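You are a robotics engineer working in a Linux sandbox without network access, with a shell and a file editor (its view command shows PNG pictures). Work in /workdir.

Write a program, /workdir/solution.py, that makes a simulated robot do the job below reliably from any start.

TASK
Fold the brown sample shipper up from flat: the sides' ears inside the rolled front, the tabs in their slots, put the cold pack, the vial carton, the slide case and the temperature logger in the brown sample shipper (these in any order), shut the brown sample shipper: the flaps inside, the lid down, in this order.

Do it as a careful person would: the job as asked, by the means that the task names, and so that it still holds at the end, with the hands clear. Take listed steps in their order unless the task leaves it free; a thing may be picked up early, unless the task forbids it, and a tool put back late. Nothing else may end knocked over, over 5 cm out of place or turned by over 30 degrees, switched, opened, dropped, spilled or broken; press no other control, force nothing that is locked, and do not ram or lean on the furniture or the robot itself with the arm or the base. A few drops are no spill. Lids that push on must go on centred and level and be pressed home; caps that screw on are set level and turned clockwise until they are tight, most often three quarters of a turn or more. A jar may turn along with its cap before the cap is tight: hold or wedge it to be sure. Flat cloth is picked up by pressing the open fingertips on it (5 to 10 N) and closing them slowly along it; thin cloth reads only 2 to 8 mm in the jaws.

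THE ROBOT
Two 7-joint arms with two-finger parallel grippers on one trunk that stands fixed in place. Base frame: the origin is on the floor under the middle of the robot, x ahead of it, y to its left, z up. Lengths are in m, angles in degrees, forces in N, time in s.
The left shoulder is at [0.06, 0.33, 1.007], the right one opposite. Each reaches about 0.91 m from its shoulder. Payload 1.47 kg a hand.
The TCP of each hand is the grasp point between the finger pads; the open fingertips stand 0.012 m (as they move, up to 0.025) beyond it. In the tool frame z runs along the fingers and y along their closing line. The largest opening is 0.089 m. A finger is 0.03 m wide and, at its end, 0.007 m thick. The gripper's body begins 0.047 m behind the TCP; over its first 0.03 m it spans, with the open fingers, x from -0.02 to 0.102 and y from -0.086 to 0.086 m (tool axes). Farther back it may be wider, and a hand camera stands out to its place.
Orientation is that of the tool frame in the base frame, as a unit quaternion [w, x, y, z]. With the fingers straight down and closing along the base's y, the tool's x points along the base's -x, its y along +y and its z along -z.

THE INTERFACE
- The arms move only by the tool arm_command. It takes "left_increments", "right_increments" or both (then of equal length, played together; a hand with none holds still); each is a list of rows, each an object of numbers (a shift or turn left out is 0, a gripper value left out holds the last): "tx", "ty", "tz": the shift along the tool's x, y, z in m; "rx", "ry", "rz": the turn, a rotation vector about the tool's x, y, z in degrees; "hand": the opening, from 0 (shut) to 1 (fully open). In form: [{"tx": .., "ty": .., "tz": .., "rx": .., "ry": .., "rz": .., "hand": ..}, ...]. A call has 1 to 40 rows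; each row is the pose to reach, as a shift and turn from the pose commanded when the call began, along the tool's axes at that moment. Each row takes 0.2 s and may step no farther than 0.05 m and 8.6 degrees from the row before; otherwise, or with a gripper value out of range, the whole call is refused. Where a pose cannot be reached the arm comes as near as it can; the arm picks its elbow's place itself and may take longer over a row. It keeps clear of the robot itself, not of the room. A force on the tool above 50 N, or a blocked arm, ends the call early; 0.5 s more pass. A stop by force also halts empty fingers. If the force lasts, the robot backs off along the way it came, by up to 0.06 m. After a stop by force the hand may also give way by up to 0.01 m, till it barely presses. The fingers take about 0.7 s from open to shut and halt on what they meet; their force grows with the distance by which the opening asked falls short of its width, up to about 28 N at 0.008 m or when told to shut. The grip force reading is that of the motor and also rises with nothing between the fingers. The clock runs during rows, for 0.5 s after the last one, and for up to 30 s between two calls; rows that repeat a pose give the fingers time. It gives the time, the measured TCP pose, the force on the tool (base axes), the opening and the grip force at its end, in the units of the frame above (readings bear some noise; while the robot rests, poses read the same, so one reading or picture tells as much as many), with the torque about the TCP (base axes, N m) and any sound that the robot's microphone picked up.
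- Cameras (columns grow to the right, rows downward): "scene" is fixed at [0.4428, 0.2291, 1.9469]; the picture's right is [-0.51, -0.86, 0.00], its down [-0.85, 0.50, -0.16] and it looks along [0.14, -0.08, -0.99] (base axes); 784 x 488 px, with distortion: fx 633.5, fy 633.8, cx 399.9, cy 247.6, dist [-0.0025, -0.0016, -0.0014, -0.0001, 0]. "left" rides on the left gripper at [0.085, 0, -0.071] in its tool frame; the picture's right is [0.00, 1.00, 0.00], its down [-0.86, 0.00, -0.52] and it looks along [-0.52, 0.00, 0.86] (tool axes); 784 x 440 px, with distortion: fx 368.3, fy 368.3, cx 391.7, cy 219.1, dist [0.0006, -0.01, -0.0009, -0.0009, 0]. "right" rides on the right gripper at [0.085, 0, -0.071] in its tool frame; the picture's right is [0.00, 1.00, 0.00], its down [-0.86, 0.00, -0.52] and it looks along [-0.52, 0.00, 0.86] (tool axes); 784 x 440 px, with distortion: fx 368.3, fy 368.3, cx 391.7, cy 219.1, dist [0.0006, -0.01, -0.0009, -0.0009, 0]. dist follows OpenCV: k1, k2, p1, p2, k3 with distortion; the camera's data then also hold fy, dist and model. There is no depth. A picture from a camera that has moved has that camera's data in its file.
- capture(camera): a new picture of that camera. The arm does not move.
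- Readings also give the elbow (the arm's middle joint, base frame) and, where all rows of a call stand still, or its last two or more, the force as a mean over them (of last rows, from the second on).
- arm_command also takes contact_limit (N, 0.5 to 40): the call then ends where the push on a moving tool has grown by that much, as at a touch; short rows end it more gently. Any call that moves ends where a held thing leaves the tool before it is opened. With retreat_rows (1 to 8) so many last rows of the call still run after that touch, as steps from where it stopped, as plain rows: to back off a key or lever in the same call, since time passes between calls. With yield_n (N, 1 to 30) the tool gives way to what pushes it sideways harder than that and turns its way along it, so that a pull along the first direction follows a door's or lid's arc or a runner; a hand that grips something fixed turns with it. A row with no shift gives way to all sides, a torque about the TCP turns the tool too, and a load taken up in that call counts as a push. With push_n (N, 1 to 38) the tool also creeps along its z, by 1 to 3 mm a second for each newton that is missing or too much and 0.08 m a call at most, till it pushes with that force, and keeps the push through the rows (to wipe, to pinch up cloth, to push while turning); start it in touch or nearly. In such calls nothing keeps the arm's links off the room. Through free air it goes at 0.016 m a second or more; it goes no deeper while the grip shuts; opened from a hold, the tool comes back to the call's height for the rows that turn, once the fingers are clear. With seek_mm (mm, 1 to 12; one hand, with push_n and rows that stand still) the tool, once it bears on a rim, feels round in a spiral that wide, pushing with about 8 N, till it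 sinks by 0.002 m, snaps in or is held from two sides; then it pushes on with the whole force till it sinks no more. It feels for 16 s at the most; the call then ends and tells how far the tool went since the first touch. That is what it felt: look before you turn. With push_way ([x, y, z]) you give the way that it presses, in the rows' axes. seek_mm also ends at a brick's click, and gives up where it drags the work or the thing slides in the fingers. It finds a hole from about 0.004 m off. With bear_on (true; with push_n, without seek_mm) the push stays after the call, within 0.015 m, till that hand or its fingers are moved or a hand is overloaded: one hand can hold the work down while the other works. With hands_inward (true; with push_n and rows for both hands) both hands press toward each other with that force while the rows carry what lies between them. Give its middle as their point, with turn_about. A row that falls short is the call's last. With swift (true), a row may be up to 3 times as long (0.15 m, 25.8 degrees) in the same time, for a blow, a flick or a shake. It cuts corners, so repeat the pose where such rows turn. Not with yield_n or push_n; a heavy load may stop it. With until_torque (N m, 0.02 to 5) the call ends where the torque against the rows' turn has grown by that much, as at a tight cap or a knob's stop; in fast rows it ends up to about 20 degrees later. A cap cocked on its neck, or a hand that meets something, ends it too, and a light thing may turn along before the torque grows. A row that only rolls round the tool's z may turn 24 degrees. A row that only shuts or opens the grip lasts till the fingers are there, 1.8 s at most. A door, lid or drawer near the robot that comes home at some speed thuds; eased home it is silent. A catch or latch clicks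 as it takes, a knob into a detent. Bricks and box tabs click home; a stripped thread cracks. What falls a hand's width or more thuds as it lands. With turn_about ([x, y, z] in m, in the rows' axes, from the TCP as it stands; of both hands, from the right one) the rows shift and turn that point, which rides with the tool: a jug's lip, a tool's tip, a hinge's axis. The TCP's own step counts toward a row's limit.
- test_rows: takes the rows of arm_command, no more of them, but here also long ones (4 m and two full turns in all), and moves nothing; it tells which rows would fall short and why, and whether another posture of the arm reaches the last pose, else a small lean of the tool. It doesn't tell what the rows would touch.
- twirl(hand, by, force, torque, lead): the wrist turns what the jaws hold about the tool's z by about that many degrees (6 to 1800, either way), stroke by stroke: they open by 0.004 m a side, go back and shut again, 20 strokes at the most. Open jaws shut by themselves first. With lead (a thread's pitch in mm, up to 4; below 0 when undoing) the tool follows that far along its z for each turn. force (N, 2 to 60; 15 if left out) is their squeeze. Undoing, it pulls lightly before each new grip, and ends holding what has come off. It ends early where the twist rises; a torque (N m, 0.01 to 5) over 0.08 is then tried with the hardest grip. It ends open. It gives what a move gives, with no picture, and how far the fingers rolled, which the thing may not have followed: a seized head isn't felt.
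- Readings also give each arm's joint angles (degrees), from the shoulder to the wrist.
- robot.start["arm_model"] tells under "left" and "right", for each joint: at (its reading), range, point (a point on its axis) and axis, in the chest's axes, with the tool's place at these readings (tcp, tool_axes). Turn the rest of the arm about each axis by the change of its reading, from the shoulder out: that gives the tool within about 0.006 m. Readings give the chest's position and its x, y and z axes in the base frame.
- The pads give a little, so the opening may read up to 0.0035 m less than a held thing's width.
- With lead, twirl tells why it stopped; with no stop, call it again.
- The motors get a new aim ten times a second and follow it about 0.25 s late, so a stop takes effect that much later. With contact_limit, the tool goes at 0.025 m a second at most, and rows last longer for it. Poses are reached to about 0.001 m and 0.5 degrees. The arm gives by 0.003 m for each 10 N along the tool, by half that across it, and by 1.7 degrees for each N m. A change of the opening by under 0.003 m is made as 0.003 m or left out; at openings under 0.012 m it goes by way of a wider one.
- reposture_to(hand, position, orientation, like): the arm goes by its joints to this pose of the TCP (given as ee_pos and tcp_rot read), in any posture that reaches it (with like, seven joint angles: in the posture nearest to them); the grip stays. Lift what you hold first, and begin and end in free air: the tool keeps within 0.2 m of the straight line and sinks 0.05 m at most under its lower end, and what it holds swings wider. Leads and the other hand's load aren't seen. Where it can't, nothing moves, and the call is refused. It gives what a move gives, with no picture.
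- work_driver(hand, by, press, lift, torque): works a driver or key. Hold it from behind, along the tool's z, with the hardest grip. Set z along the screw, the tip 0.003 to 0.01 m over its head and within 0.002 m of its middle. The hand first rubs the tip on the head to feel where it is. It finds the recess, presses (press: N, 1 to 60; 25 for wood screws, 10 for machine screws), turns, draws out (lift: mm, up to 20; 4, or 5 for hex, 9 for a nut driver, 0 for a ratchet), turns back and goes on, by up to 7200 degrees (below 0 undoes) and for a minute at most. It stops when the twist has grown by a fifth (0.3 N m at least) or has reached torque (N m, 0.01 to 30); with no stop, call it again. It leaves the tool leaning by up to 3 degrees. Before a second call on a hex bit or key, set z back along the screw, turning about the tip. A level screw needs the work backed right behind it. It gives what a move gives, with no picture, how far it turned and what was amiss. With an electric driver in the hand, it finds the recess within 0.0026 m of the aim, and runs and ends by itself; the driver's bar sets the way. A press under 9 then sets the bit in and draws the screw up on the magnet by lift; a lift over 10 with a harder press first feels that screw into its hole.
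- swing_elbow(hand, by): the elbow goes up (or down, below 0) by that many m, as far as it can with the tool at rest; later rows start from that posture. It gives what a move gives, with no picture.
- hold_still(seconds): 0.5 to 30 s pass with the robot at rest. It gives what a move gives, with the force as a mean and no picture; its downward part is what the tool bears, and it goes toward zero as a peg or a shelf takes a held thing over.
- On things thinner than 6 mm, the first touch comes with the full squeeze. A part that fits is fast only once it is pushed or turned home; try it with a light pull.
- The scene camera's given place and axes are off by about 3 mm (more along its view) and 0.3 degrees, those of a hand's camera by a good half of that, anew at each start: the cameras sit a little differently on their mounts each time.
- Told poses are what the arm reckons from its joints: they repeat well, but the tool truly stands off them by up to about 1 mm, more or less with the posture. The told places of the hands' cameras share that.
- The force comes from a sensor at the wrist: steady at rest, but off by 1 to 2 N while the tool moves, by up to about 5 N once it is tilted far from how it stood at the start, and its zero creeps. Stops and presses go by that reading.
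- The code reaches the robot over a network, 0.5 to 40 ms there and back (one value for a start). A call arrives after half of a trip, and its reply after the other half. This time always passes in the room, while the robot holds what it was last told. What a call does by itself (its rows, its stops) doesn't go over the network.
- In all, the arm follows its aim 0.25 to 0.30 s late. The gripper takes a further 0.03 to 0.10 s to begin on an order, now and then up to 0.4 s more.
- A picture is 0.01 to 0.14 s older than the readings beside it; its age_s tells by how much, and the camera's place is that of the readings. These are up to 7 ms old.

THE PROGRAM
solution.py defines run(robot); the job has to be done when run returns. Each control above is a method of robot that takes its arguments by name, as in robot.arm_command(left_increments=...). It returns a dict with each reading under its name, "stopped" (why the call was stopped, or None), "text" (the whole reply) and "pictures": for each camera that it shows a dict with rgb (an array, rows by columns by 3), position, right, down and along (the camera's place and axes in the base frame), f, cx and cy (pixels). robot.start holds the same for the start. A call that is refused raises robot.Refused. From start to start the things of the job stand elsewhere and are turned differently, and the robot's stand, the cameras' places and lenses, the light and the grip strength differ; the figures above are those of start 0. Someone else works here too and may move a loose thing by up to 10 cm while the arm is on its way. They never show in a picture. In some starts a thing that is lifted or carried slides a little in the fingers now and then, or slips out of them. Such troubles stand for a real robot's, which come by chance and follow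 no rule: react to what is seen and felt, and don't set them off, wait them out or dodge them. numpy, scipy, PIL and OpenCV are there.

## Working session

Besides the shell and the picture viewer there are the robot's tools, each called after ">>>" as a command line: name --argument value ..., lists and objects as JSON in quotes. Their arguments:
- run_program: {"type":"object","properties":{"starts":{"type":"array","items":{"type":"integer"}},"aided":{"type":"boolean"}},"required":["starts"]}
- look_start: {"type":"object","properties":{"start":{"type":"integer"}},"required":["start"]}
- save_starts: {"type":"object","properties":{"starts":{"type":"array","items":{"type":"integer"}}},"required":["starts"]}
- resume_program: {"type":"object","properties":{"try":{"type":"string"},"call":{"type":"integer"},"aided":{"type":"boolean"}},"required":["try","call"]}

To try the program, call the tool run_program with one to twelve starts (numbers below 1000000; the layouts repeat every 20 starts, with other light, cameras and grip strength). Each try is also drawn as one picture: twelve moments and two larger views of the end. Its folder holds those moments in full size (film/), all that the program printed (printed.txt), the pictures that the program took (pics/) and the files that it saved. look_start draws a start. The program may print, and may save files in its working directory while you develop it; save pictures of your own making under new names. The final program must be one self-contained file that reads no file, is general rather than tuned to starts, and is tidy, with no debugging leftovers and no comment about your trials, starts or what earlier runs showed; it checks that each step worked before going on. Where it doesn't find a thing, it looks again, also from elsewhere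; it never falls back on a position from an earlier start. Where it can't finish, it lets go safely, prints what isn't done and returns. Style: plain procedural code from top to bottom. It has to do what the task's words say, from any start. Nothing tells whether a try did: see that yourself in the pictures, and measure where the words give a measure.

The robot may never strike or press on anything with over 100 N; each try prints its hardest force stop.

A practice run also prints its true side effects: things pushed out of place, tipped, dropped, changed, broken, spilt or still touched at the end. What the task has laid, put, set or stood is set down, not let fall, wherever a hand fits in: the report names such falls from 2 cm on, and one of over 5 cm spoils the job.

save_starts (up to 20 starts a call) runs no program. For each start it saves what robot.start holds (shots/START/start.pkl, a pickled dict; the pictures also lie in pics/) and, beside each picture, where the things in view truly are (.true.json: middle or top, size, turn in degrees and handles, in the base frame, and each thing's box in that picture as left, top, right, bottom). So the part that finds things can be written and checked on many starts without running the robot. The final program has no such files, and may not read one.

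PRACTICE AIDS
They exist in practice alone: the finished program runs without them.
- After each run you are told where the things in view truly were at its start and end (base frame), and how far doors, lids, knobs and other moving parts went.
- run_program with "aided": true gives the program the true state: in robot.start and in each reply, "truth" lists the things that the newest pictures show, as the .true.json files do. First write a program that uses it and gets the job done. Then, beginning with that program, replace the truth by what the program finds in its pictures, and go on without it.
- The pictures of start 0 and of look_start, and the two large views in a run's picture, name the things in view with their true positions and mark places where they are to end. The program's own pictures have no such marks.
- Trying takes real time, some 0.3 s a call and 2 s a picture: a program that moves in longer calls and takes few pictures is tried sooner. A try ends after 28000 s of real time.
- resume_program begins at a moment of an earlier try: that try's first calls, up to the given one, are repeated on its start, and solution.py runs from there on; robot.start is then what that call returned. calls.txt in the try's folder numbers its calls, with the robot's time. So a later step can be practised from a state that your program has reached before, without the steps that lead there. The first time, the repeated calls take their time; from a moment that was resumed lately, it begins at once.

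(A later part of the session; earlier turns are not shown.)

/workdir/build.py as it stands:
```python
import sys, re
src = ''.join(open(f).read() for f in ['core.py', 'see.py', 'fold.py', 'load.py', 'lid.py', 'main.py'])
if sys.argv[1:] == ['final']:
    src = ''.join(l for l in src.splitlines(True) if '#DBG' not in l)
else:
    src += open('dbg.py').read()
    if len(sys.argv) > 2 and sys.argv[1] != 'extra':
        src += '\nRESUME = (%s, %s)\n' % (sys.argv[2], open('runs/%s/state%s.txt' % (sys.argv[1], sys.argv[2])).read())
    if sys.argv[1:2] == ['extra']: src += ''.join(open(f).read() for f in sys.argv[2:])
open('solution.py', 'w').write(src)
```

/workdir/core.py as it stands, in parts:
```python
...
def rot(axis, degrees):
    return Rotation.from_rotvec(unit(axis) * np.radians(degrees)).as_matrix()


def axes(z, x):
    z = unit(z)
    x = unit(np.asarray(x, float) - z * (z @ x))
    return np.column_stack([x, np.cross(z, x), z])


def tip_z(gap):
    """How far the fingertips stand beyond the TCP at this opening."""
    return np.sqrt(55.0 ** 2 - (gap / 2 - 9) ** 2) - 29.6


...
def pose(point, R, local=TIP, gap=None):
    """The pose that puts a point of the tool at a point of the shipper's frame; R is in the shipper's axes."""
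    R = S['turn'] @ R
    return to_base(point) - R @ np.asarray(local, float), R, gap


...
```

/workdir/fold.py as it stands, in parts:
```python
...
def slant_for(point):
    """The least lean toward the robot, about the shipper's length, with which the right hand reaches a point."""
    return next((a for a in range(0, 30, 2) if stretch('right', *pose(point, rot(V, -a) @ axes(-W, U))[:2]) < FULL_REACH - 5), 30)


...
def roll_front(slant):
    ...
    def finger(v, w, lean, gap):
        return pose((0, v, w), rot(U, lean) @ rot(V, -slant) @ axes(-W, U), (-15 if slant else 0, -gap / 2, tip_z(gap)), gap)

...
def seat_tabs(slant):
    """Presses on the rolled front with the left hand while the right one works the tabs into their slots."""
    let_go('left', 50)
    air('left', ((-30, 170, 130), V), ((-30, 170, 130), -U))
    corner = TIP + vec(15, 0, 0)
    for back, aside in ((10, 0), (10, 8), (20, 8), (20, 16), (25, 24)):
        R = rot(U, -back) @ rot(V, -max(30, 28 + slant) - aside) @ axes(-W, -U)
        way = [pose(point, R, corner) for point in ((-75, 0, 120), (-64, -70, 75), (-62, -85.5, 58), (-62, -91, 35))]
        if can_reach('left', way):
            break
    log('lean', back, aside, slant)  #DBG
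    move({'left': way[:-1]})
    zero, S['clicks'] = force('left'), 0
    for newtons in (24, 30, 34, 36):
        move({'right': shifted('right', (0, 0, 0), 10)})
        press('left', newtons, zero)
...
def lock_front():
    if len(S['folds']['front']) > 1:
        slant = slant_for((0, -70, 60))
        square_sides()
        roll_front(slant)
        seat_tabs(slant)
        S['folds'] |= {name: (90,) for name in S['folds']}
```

>>> resume_program --try "049_start20" --call 180 --aided true

```text
start 20: the program ran to its end; ended at 350 s after 41 calls; force stops 0; side effects: shipper front is still touched; shipper inner is still touched; picture: runs/050_start20/film.png
truly, at the start (base frame, m): brown sample shipper middle [0.583, 0.273, 0.851], turned 0.0 degrees; cold pack middle [0.534, -0.124, 0.858], turned -85.0 degrees; brown sample shipper inside top [0.583, 0.274, 0.853], turned 0.0 degrees; vial carton middle [0.564, -0.013, 0.861], turned 33.0 degrees; slide case middle [0.628, -0.052, 0.858], turned -91.0 degrees; temperature logger middle [0.73, -0.019, 0.858], turned -74.0 degrees; blue vial middle [0.543, -0.487, 0.876], turned -90.0 degrees; purple vial middle [0.501, -0.445, 0.876], turned -90.0 degrees; red vial middle [0.543, -0.445, 0.876], turned -90.0 degrees; brown sample shipper left front ear middle [0.483, 0.156, 0.851], turned to -0.0 degrees (shut 90.0, open 0.0); brown sample shipper left side middle [0.483, 0.273, 0.851], turned to 0.0 degrees (shut 90.0, open 0.0); yellow vial middle [0.585, -0.445, 0.876], turned -90.0 degrees; thumb nut middle [0.501, -0.403, 0.876], turned -90.0 degrees; vial holder middle [0.585, -0.445, 0.888], turned -90.0 degrees; green vial middle [0.627, -0.445, 0.876], turned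 -90.0 degrees; thumb nut middle [0.585, -0.403, 0.876], turned -90.0 degrees
truly, at the end (base frame, m): brown sample shipper middle [0.591, 0.272, 0.854], turned 2.0 degrees; cold pack middle [0.534, -0.124, 0.858], turned -85.0 degrees; brown sample shipper inside top [0.591, 0.274, 0.855], turned 2.0 degrees; vial carton middle [0.564, -0.013, 0.861], turned 33.0 degrees; slide case middle [0.628, -0.052, 0.858], turned -91.0 degrees; temperature logger middle [0.73, -0.019, 0.858], turned -74.0 degrees; brown sample shipper wall top middle [0.594, 0.183, 0.898], turned to 59.3 degrees (shut 90.0, open 0.0); brown sample shipper inner wall middle [0.594, 0.186, 0.878], turned to 120.1 degrees (shut 90.0, open 0.0); brown sample shipper front wall middle [0.594, 0.18, 0.874], turned to 90.6 degrees (shut 90.0, open 0.0); brown sample shipper right front ear middle [0.641, 0.185, 0.873], turned to 90.0 degrees (shut 90.0, open 0.0); brown sample shipper left front ear middle [0.547, 0.182, 0.873], turned to 90.0 degrees (shut 90.0, open 0.0); brown sample shipper left side middle [0.515, 0.269, 0.877], turned to 92.0 degrees (shut 90.0, open 0.0); brown sample shipper right side middle [0.667, 0.274, 0.877], turned to 92.0 degrees (shut 90.0, open 0.0); used pipette tip middle [0.717, 0.143, 0.853], turned -160.0 degrees; brown sample shipper left back ear middle [0.538, 0.356, 0.878], turned to 93.6 degrees (shut 90.0, open 0.0); brown sample shipper right back ear middle [0.638, 0.361, 0.878], turned to 90.3 degrees (shut 90.0, open 0.0)
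truly, parts that move: brown sample shipper left front ear turns from 90 (shut) to 0 (open) degrees: -0 at the start, -10.4 to 165.7 on the way, 90 at the end; brown sample shipper left side turns from 90 (shut) to 0 (open) degrees: 0 at the start, 0 to 139.4 on the way, 92 at the end; brown sample shipper left back ear turns from 90 (shut) to 0 (open) degrees: 0 at the start, -10.4 to 162.6 on the way, 93.6 at the end; brown sample shipper left lid wing turns from 90 (shut) to 0 (open) degrees: 0 at the start, 0 to 0 on the way, 0 at the end; brown sample shipper back wall turns from 90 (shut) to 0 (open) degrees: -0 at the start, -1.6 to 0.3 on the way, -1.6 at the end; brown sample shipper right back ear turns from 90 (shut) to 0 (open) degrees: 0 at the start, -5 to 158.2 on the way, 90.3 at the end; brown sample shipper lid turns from 90 (shut) to 0 (open) degrees: 0 at the start, -0.1 to 0 on the way, -0.1 at the end; brown sample shipper right side turns from 90 (shut) to 0 (open) degrees: 0 at the start, 0 to 136.9 on the way, 92 at the end
```

```bash
cd /workdir && cat runs/050_start20/log.txt; ls runs/050_start20/pics | tail -20; cat sheet.py
```

```text
   look [585.5 274.7   0.2] err [0.5 1.7 0.2] n 77 [148, 174, 0] stray [0, 0, 0] call 183
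===== 4 roll the front and seat its tabs 297.7 call 183
306.1 sq 50 88.8 L(0 -0 1) R(-0 0 -0) LS=72 RS=72 LFe=94 RFe=92 LBe=94 RBe=90
307.6 sq 47 78.10000000000001 L(-0 -0 2) R(-0 0 -0) LS=79 RS=78
308.9 sq 44 73.89999999999999 L(0 -0 3) R(-0 0 -0) LS=82 RS=81
310.2 sq 41 66.10000000000001 L(-0 -0 3) R(-0 0 -0) LS=86 RS=86
310.9 sq 38 61.3 L(0 -0 4) R(-0 0 -0) LS=90 RS=89
312.2 sq 31 67.2 L(0 -0 7) R(-0 0 -0) LS=92 RS=92
319.8 roll 35 6 70 39.5 0.0 L(1 -0 7) R(0 -1 1) FW=46 IW=67
321.1 roll 50 6 72 39.5 0.2 L(0 -0 6) R(0 -1 1) FW=61
322.3 roll 65 8 74 39.5 0.1 L(0 -0 7) R(-0 -1 1) FW=75
323.4 roll 78 10 76 39.5 0.1 L(0 -0 6) R(-1 -1 1) FW=88 WT=2
324.6 roll 88 12 78 40.0 0.1 L(0 -0 7) R(0 -1 2) FW=91 WT=5 IW=82
325.9 roll 90 15 80 40.0 0.1 L(1 -0 6) R(-1 -0 2) FW=89 IW=92
326.8 roll 90 30 82 40.0 0.8 L(1 -0 6) R(-0 -0 2) IW=104
327.8 roll 90 42 86 34.4 0.5 L(0 -0 6) R(-1 -0 3) WT=8 IW=118
   STOP stopped in row 3 (right hand): the held thing left the tool; the commanded pose is now the
330.3 roll 90 52 92 28.8 1.6 L(0 0 7) R(-2 -1 1) IW=130
331.5 roll 90 60 98 22.1 5.2 L(0 -0 6) R(-2 -3 6) LFe=92 RBe=92 FW=91 WT=12 IW=137
333.9 g 17.9 19.4 L(1 0 6) R(-2 -1 11) WT=20
346.9 at (-75, 0, 120) [0.03, 0.04, 0.02] L(0 -0 0) R(-1 -0 5) LFe=90 RFe=90 RBe=90 WT=58 IW=121 | (3 4) -0.2 
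347.8 at (-70, -40, 95) [0.02, 0.09, 0.03] L(1 -0 0) R(0 1 5)  | (3 4) -0.2 
348.6 at (-64, -70, 75) [0.01, 0.02, 0.04] L(0 8 3) R(0 -6 5)  | (5 1) 0.8 1
349.4 at (-63, -78, 66) [-0.21, 0.01, -0.01] L(0 14 5) R(-2 -12 6)  | (5 -1) 0.8 1
350.3 at (-62, -85.5, 58) [-0.41, 0.02, -0.06] L(-2 19 9) R(-1 -16 6) BW=-2 | (6 -3) 1.8 2
217_right.json
217_right.png
247_scene.json
247_scene.png
248_left.json
248_left.png
249_right.json
249_right.png
251_scene.json
251_scene.png
252_left.json
252_left.png
253_right.json
253_right.png
255_scene.json
255_scene.png
256_left.json
256_left.png
257_right.json
257_right.png
import sys
from PIL import Image, ImageDraw
def sheet(files,out,cols=3,scale=1.0,labels=None):
    ims=[Image.open(f).convert('RGB') if isinstance(f,str) else Image.fromarray(f) for f in files]
    w=int(max(i.width for i in ims)*scale); h=int(max(i.height for i in ims)*scale)
    rows=(len(ims)+cols-1)//cols
    S=Image.new('RGB',(w*cols,h*rows))
    for k,i in enumerate(ims):
        i=i.resize((int(i.width*scale),int(i.height*scale)),Image.LANCZOS)
        ImageDraw.Draw(i).text((3,3),labels[k] if labels else (files[k] if isinstance(files[k],str) else str(k)),fill=(255,255,0))
        S.paste(i,((k%cols)*w,(k//cols)*h))
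    S.save(out)
if __name__=='__main__':
    sheet(sys.argv[4:],sys.argv[1],int(sys.argv[2]),float(sys.argv[3]))
```

```bash
cd /workdir && P=runs/050_start20/pics; python3 sheet.py v/a.png 2 1 $P/247_scene.png $P/248_left.png $P/249_right.png $P/256_left.png $P/255_scene.png $P/257_right.png; ls runs/050_start20/film
```

```text
00_0s.png
01_30s.png
02_46s.png
03_69s.png
04_99s.png
05_118s.png
06_153s.png
07_192s.png
08_240s.png
09_298s.png
10_335s.png
11_350s.png
```

View /workdir/v/a.png

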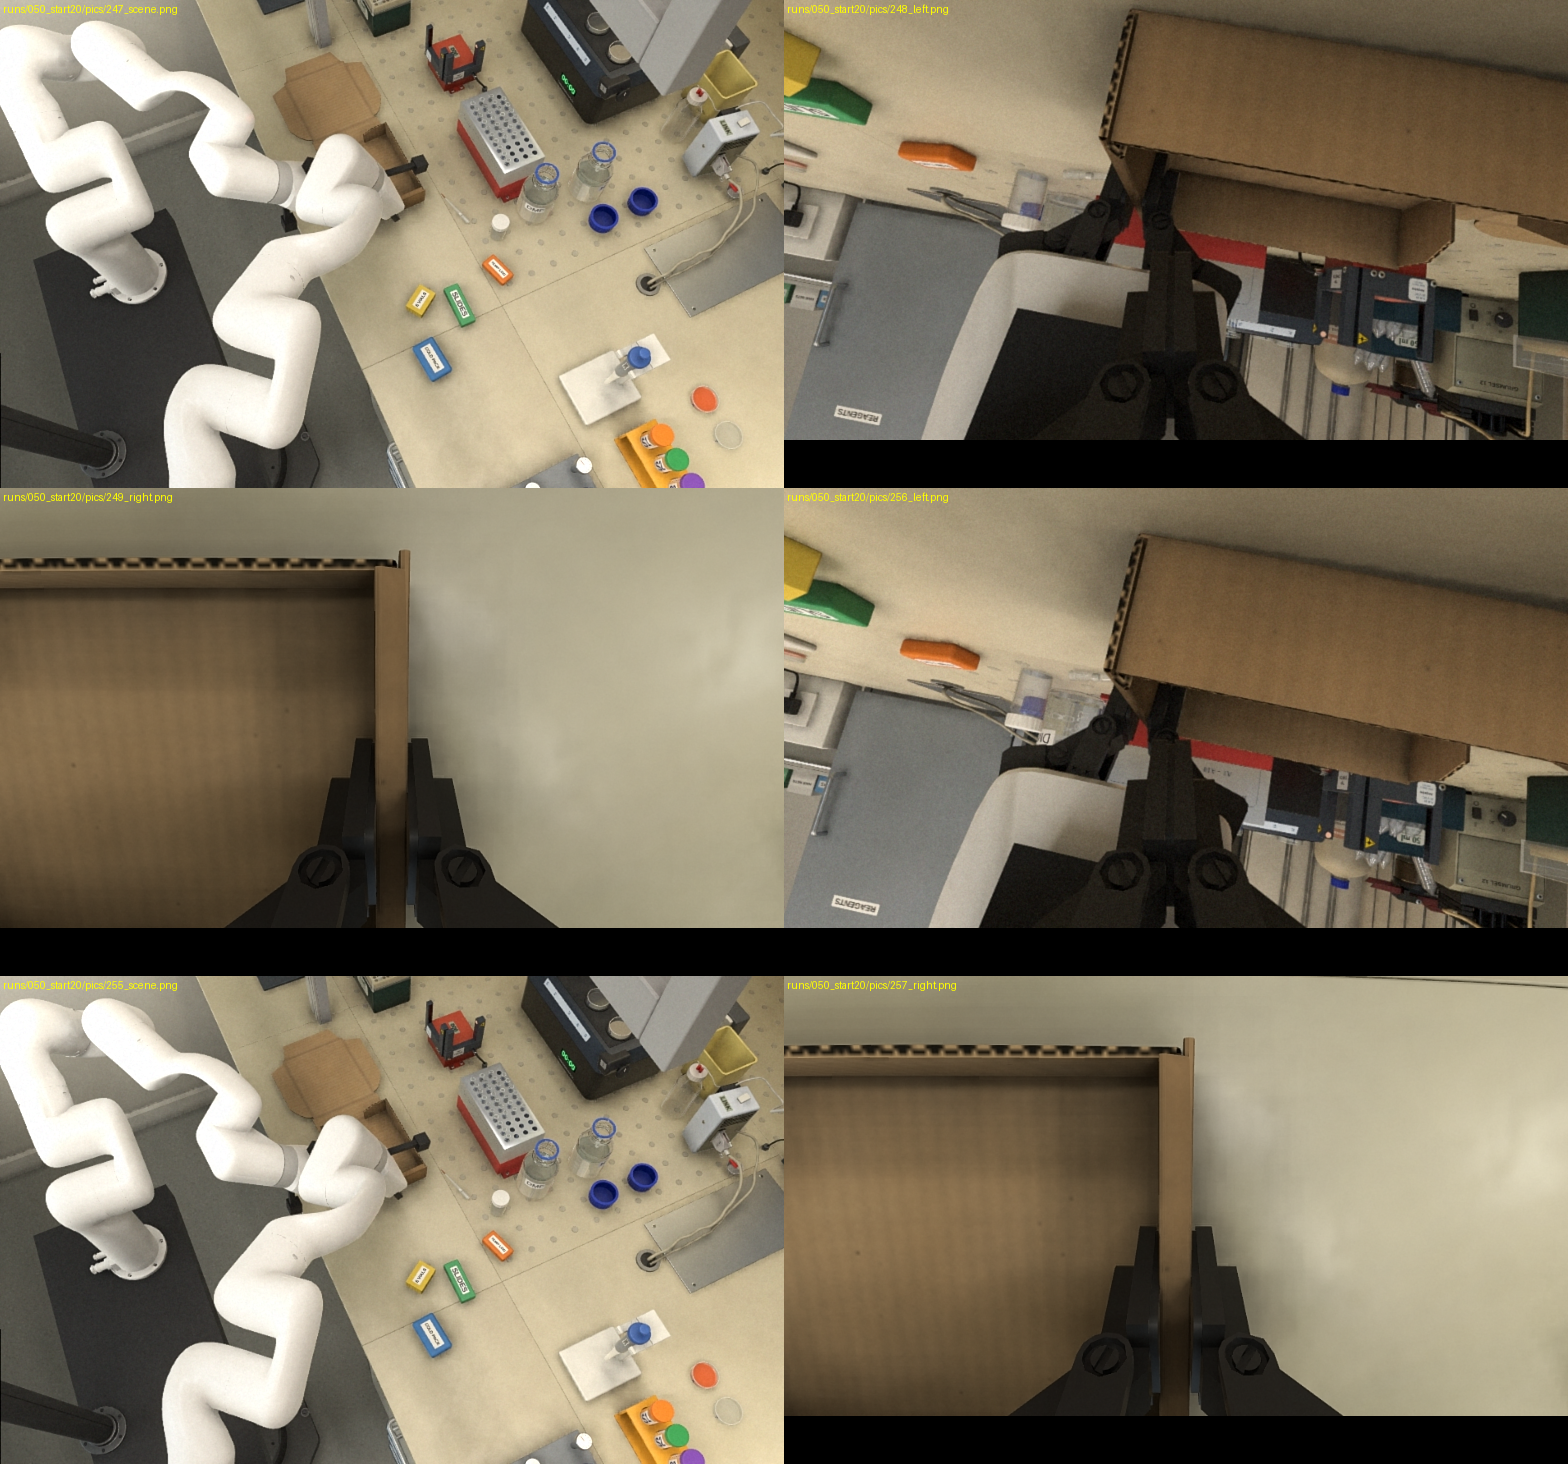

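```bash
cd /workdir && python3 - <<'E'
s=open('fold.py').read()
s=s.replace("return pose((0, v, w), rot(U, lean) @ rot(V, -slant) @ axes(-W, U), (-15 if slant else 0, -gap / 2, tip_z(gap)), gap)",
"return pose((slant - 5, v, w), rot(U, lean) @ rot(V, -slant) @ axes(-W, U), (-15, -gap / 2, tip_z(gap)), gap)")
s=s.replace("((-75, 0, 120), (-64, -70, 75), (-62, -85.5, 58), (-62, -91, 35))","((-75, 0, 120), (-68, -50, 68), (-64, -85.5, 57), (-64, -91, 35))")
s=s.replace("        slant = slant_for((0, -70, 60))\n","        slant = next((a for a in range(0, 30, 2) if slant_for((a, -70, 60)) <= a), 30)\n")
open('fold.py','w').write(s)
E
python3 build.py 049_start20 4
```

```text
(no output)
```

>>> resume_program --try "049_start20" --call 180 --aided true

```text
start 20: the program crashed; ended at 532 s after 143 calls; force stops 0; side effects: none; picture: runs/051_start20/film.png
truly, at the start (base frame, m): brown sample shipper middle [0.583, 0.273, 0.851], turned 0.0 degrees; cold pack middle [0.534, -0.124, 0.858], turned -85.0 degrees; brown sample shipper inside top [0.583, 0.274, 0.853], turned 0.0 degrees; vial carton middle [0.564, -0.013, 0.861], turned 33.0 degrees; slide case middle [0.628, -0.052, 0.858], turned -91.0 degrees; temperature logger middle [0.73, -0.019, 0.858], turned -74.0 degrees; blue vial middle [0.543, -0.487, 0.876], turned -90.0 degrees; purple vial middle [0.501, -0.445, 0.876], turned -90.0 degrees; red vial middle [0.543, -0.445, 0.876], turned -90.0 degrees; brown sample shipper left front ear middle [0.483, 0.156, 0.851], turned to -0.0 degrees (shut 90.0, open 0.0); brown sample shipper left side middle [0.483, 0.273, 0.851], turned to 0.0 degrees (shut 90.0, open 0.0); yellow vial middle [0.585, -0.445, 0.876], turned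 -90.0 degrees; thumb nut middle [0.501, -0.403, 0.876], turned -90.0 degrees; vial holder middle [0.585, -0.445, 0.888], turned -90.0 degrees; green vial middle [0.627, -0.445, 0.876], turned -90.0 degrees; thumb nut middle [0.585, -0.403, 0.876], turned -90.0 degrees
truly, at the end (base frame, m): brown sample shipper middle [0.585, 0.278, 0.851], turned 1.0 degrees; cold pack middle [0.558, 0.316, 0.861], turned -89.0 degrees; brown sample shipper inside top [0.585, 0.279, 0.853], turned 1.0 degrees; vial carton middle [0.616, 0.329, 0.864], turned 91.0 degrees; slide case middle [0.618, 0.257, 0.861], turned -89.0 degrees; temperature logger middle [0.557, 0.244, 0.861], turned -89.0 degrees; thumb nut middle [0.501, -0.403, 0.876], turned -90.0 degrees; brown sample shipper left side middle [0.509, 0.276, 0.874], turned to 89.7 degrees (shut 90.0, open 0.0); purple vial middle [0.501, -0.445, 0.876], turned -90.0 degrees; brown sample shipper left back ear middle [0.533, 0.363, 0.874], turned to 93.4 degrees (shut 90.0, open 0.0); red vial middle [0.543, -0.445, 0.876], turned -90.0 degrees; brown sample shipper left lid wing middle [0.492, 0.502, 0.852], turned to 0.0 degrees (shut 90.0, open 0.0); thumb nut middle [0.585, -0.403, 0.876], turned -90.0 degrees; blue vial middle [0.543, -0.487, 0.876], turned -90.0 degrees; brown sample shipper wall top middle [0.587, 0.189, 0.896], turned to 91.9 degrees (shut 90.0, open 0.0); yellow vial middle [0.585, -0.445, 0.876], turned -90.0 degrees
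truly, parts that move: brown sample shipper left front ear turns from 90 (shut) to 0 (open) degrees: -0 at the start, -0 to 94.4 on the way, 89.6 at the end; brown sample shipper left side turns from 90 (shut) to 0 (open) degrees: 0 at the start, 0 to 92 on the way, 89.7 at the end; brown sample shipper left back ear turns from 90 (shut) to 0 (open) degrees: 93.6 at the start, 92.9 to 94.1 on the way, 93.4 at the end; brown sample shipper left lid wing turns from 90 (shut) to 0 (open) degrees: 0 at the start, 0 to 0 on the way, 0 at the end; brown sample shipper right back ear turns from 90 (shut) to 0 (open) degrees: 90.3 at the start, 90 to 92.6 on the way, 90.1 at the end; brown sample shipper back wall turns from 90 (shut) to 0 (open) degrees: 0 at the start, -0.6 to 0.1 on the way, 0 at the end; brown sample shipper right side turns from 90 (shut) to 0 (open) degrees: 72.1 at the start, 72 to 92 on the way, 89.7 at the end; brown sample shipper lid turns from 90 (shut) to 0 (open) degrees: -0 at the start, -0.1 to -0 on the way, -0.1 at the end
Trouble: the temperature logger is not in the fingers.
Traceback (most recent call last):
  File "solution.py", line 1270, in run
    if not succeeds(step):
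           ~~~~~~~~^^^^^^
  File "solution.py", line 1235, in succeeds
    step()
    ~~~~^^
  File "solution.py", line 1045, in slide_for_creases
    x, y, _ = S['home']
              ~^^^^^^^^
KeyError: 'home'
```

```bash
cd /workdir && grep -v "^search\|unwound" runs/051_start20/log.txt | cut -c1-200 | sed -n '8,80p'; python3 build.py
```

```text
311.9 sq 31 67.2 L(0 0 8) R(-0 0 -0) LS=92 RS=92
318.7 roll 35 6 70 39.5 0.2 L(1 -0 7) R(0 0 1) FW=46 IW=67
319.9 roll 50 6 72 39.5 0.0 L(0 -0 7) R(-0 -0 0) FW=61
321.0 roll 65 8 74 40.0 0.0 L(1 -0 7) R(-1 -1 2) FW=72
322.2 roll 78 10 76 39.5 0.1 L(0 -0 7) R(-1 -1 1) FW=86 WT=2 IW=69
323.3 roll 88 12 78 40.0 0.2 L(0 -0 7) R(0 -0 2) FW=90 WT=5 IW=82
325.2 roll 90 15 80 40.0 0.6 L(0 -0 6) R(-1 0 2) FW=88 IW=92
326.2 roll 90 30 82 40.0 0.5 L(0 -0 7) R(0 0 2) IW=106
327.1 roll 90 42 86 32.5 0.7 L(0 -1 7) R(-1 1 3) WT=8 IW=120
   STOP stopped in row 3 (right hand): the held thing left the tool; the commanded pose is now the
329.8 roll 90 52 92 28.0 1.5 L(-0 0 7) R(1 -1 2) IW=130
331.5 roll 90 60 98 24.9 5.1 L(0 -0 6) R(-2 1 3) LFe=91 RBe=92 FW=91 IW=140
333.6 g 19.900000000000002 20.1 L(1 0 6) R(-2 1 7) WT=20 IW=138
lean 10 0 24
   EXTRA 351.4 {'heard': 'click, click'}
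352.1 pressed [-64.9 -83.6  47.9] L(1 1 24) R(0 -0 0) LS=89 RS=89 RFe=90 RBe=90 WT=80 IW=100
353.2 shut [-64.9 -83.6  48. ] 9.5 L(1 1 24) R(-1 -2 0) 
354.5 light [-64.9 -83.5  48. ] 11.5 2 L(1 1 24) R(-0 1 0) 
359.7 home [-65.  -82.8  46.3] L(2 0 37) R(-0 1 -0) WT=94 IW=87
369.6 up L(1 0 -0) R(-1 0 -1) FW=89 WT=92 | (-0 3) 0.8 
   look [585.5 279.3   1.3] err [0.5 1.3 0.3] n 174 [344, 287, 0] stray [0, 0, 0] call 235
===== 5 put in item 1 380.5 call 235
temperature logger left 20 [-30. -35.   3.] 32 48
   item temperature logger [ 138.1 -300.1] err (array([ 0.5,  1.5, -0.4]), 0.858, 0) 0.75 label call 238
399.9 grip 22.700000000000003 L(0 -0 -0) R(-0 0 -0) 
TROUBLE the temperature logger is not in the fingers [('left_ee_pos', [0.7291, -0.0113, 0.8845]), ('left_joint angles', [31.0, 57.0, -17.8, 50.5, 34.5, 64.3, -64.3]), ('right_ee_pos', [0.2997, -0.4695
399.9 end L(0 -0 -0) R(-0 0 -0) LS=90? RS=90? LFe=90? RFe=90? LBe=93? RBe=90? FW=89 WT=92? IW=87? BW=0? LID=0? LW=0? RW=0?
   look [585.3 279.2   1.3] err [0.3 1.2 0.3] n 180 [344, 284, 0] stray [0, 0, 0] call 249
temperature logger right 20 [-30. -35.   3.] 32 45
   item temperature logger [ 129.  -394.5] err (array([ 3.2, -0.2, -0.1]), 0.858, 0) 0.68 label call 252
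427.9 grip 31.9 L(0 -0 -0) R(-0 -0 0) 
431.2 over 31.9 L(1 0 -0) R(-0 0 -0) 
434.1 down 31.9 [-29.6 -32.6  14. ] L(1 -0 -0) R(-0 0 1) 
   item temperature logger [-26.6 -34.2] err (array([3.5, 0.4, 0.3]), 0.861, 0) 0.85 label call 260
   look [585.4 279.4   1.3] err [0.4 1.4 0.3] n 184 [344, 289, 0] stray [0, 0, 0] call 268
===== 6 put in item 2 444.7 call 268
cold pack left 0 [-27.  38.   3.] 45 39
   item cold pack [ -59.7 -401.6] err (array([ 0.8,  0.5, -0.3]), 0.858, 0) 0.65 label call 271
460.6 grip 44.8 L(1 0 0) R(-0 0 0) 
463.9 over 44.8 L(1 0 -1) R(0 0 0) 
466.7 down 44.8 [-26.6  36.6  10.3] L(1 0 0) R(-0 0 0) 
   item cold pack [-26.3  38.2] err (array([0.3, 1. , 0.3]), 0.861, 0) 0.71 label call 279
   look [585.5 279.3   1.3] err [0.5 1.3 0.3] n 173 [344, 286, 0] stray [0, 0, 0] call 286
===== 7 put in item 3 475.1 call 286
slide case left 0 [ 32. -23.   3.] 30 19
   item slide case [  35.4 -331.8] err (array([ 0.5,  0.4, -0.4]), 0.858, 0) 0.79 label call 289
489.6 grip 30.0 L(1 0 -0) R(-0 0 -0) 
492.5 over 30.0 L(1 -0 -1) R(-0 1 -0) 
495.5 down 30.0 [ 32.3 -23.7   8.3] L(1 0 -0) R(-0 0 -0) 
   item slide case [ 32.7 -22.9] err (array([0.7, 0.2, 0.4]), 0.861, 0) 0.85 label call 297
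   look [585.2 279.2   1.3] err [0.2 1.2 0.3] n 174 [344, 288, 0] stray [0, 0, 0] call 305
===== 8 put in item 4 505.0 call 305
vial carton left 0 [32. 50.  3.] 36 99
   item vial carton [ -27.1 -292. ] err (array([ 0.6, -0.3,  0.1]), 0.861, 0) 0.85 label call 308
517.2 grip 36.1 L(1 0 -0) R(-1 1 -0) 
521.0 over 36.1 L(1 -0 -1) R(-0 1 -0) 
523.9 down 36.1 [31.8 48.7  8.2] L(1 0 0) R(-1 1 -0) 
   item vial carton [32.1 49.8] err (array([0.2, 0.7, 0.2]), 0.864, 0) 1.0 label call 316
   look [585.4 279.2   1.3] err [0.4 1.2 0.3] n 179 [344, 288, 0] stray [0, 0, 0] call 323
===== 9 make room for the lid 532.2 call 323
```

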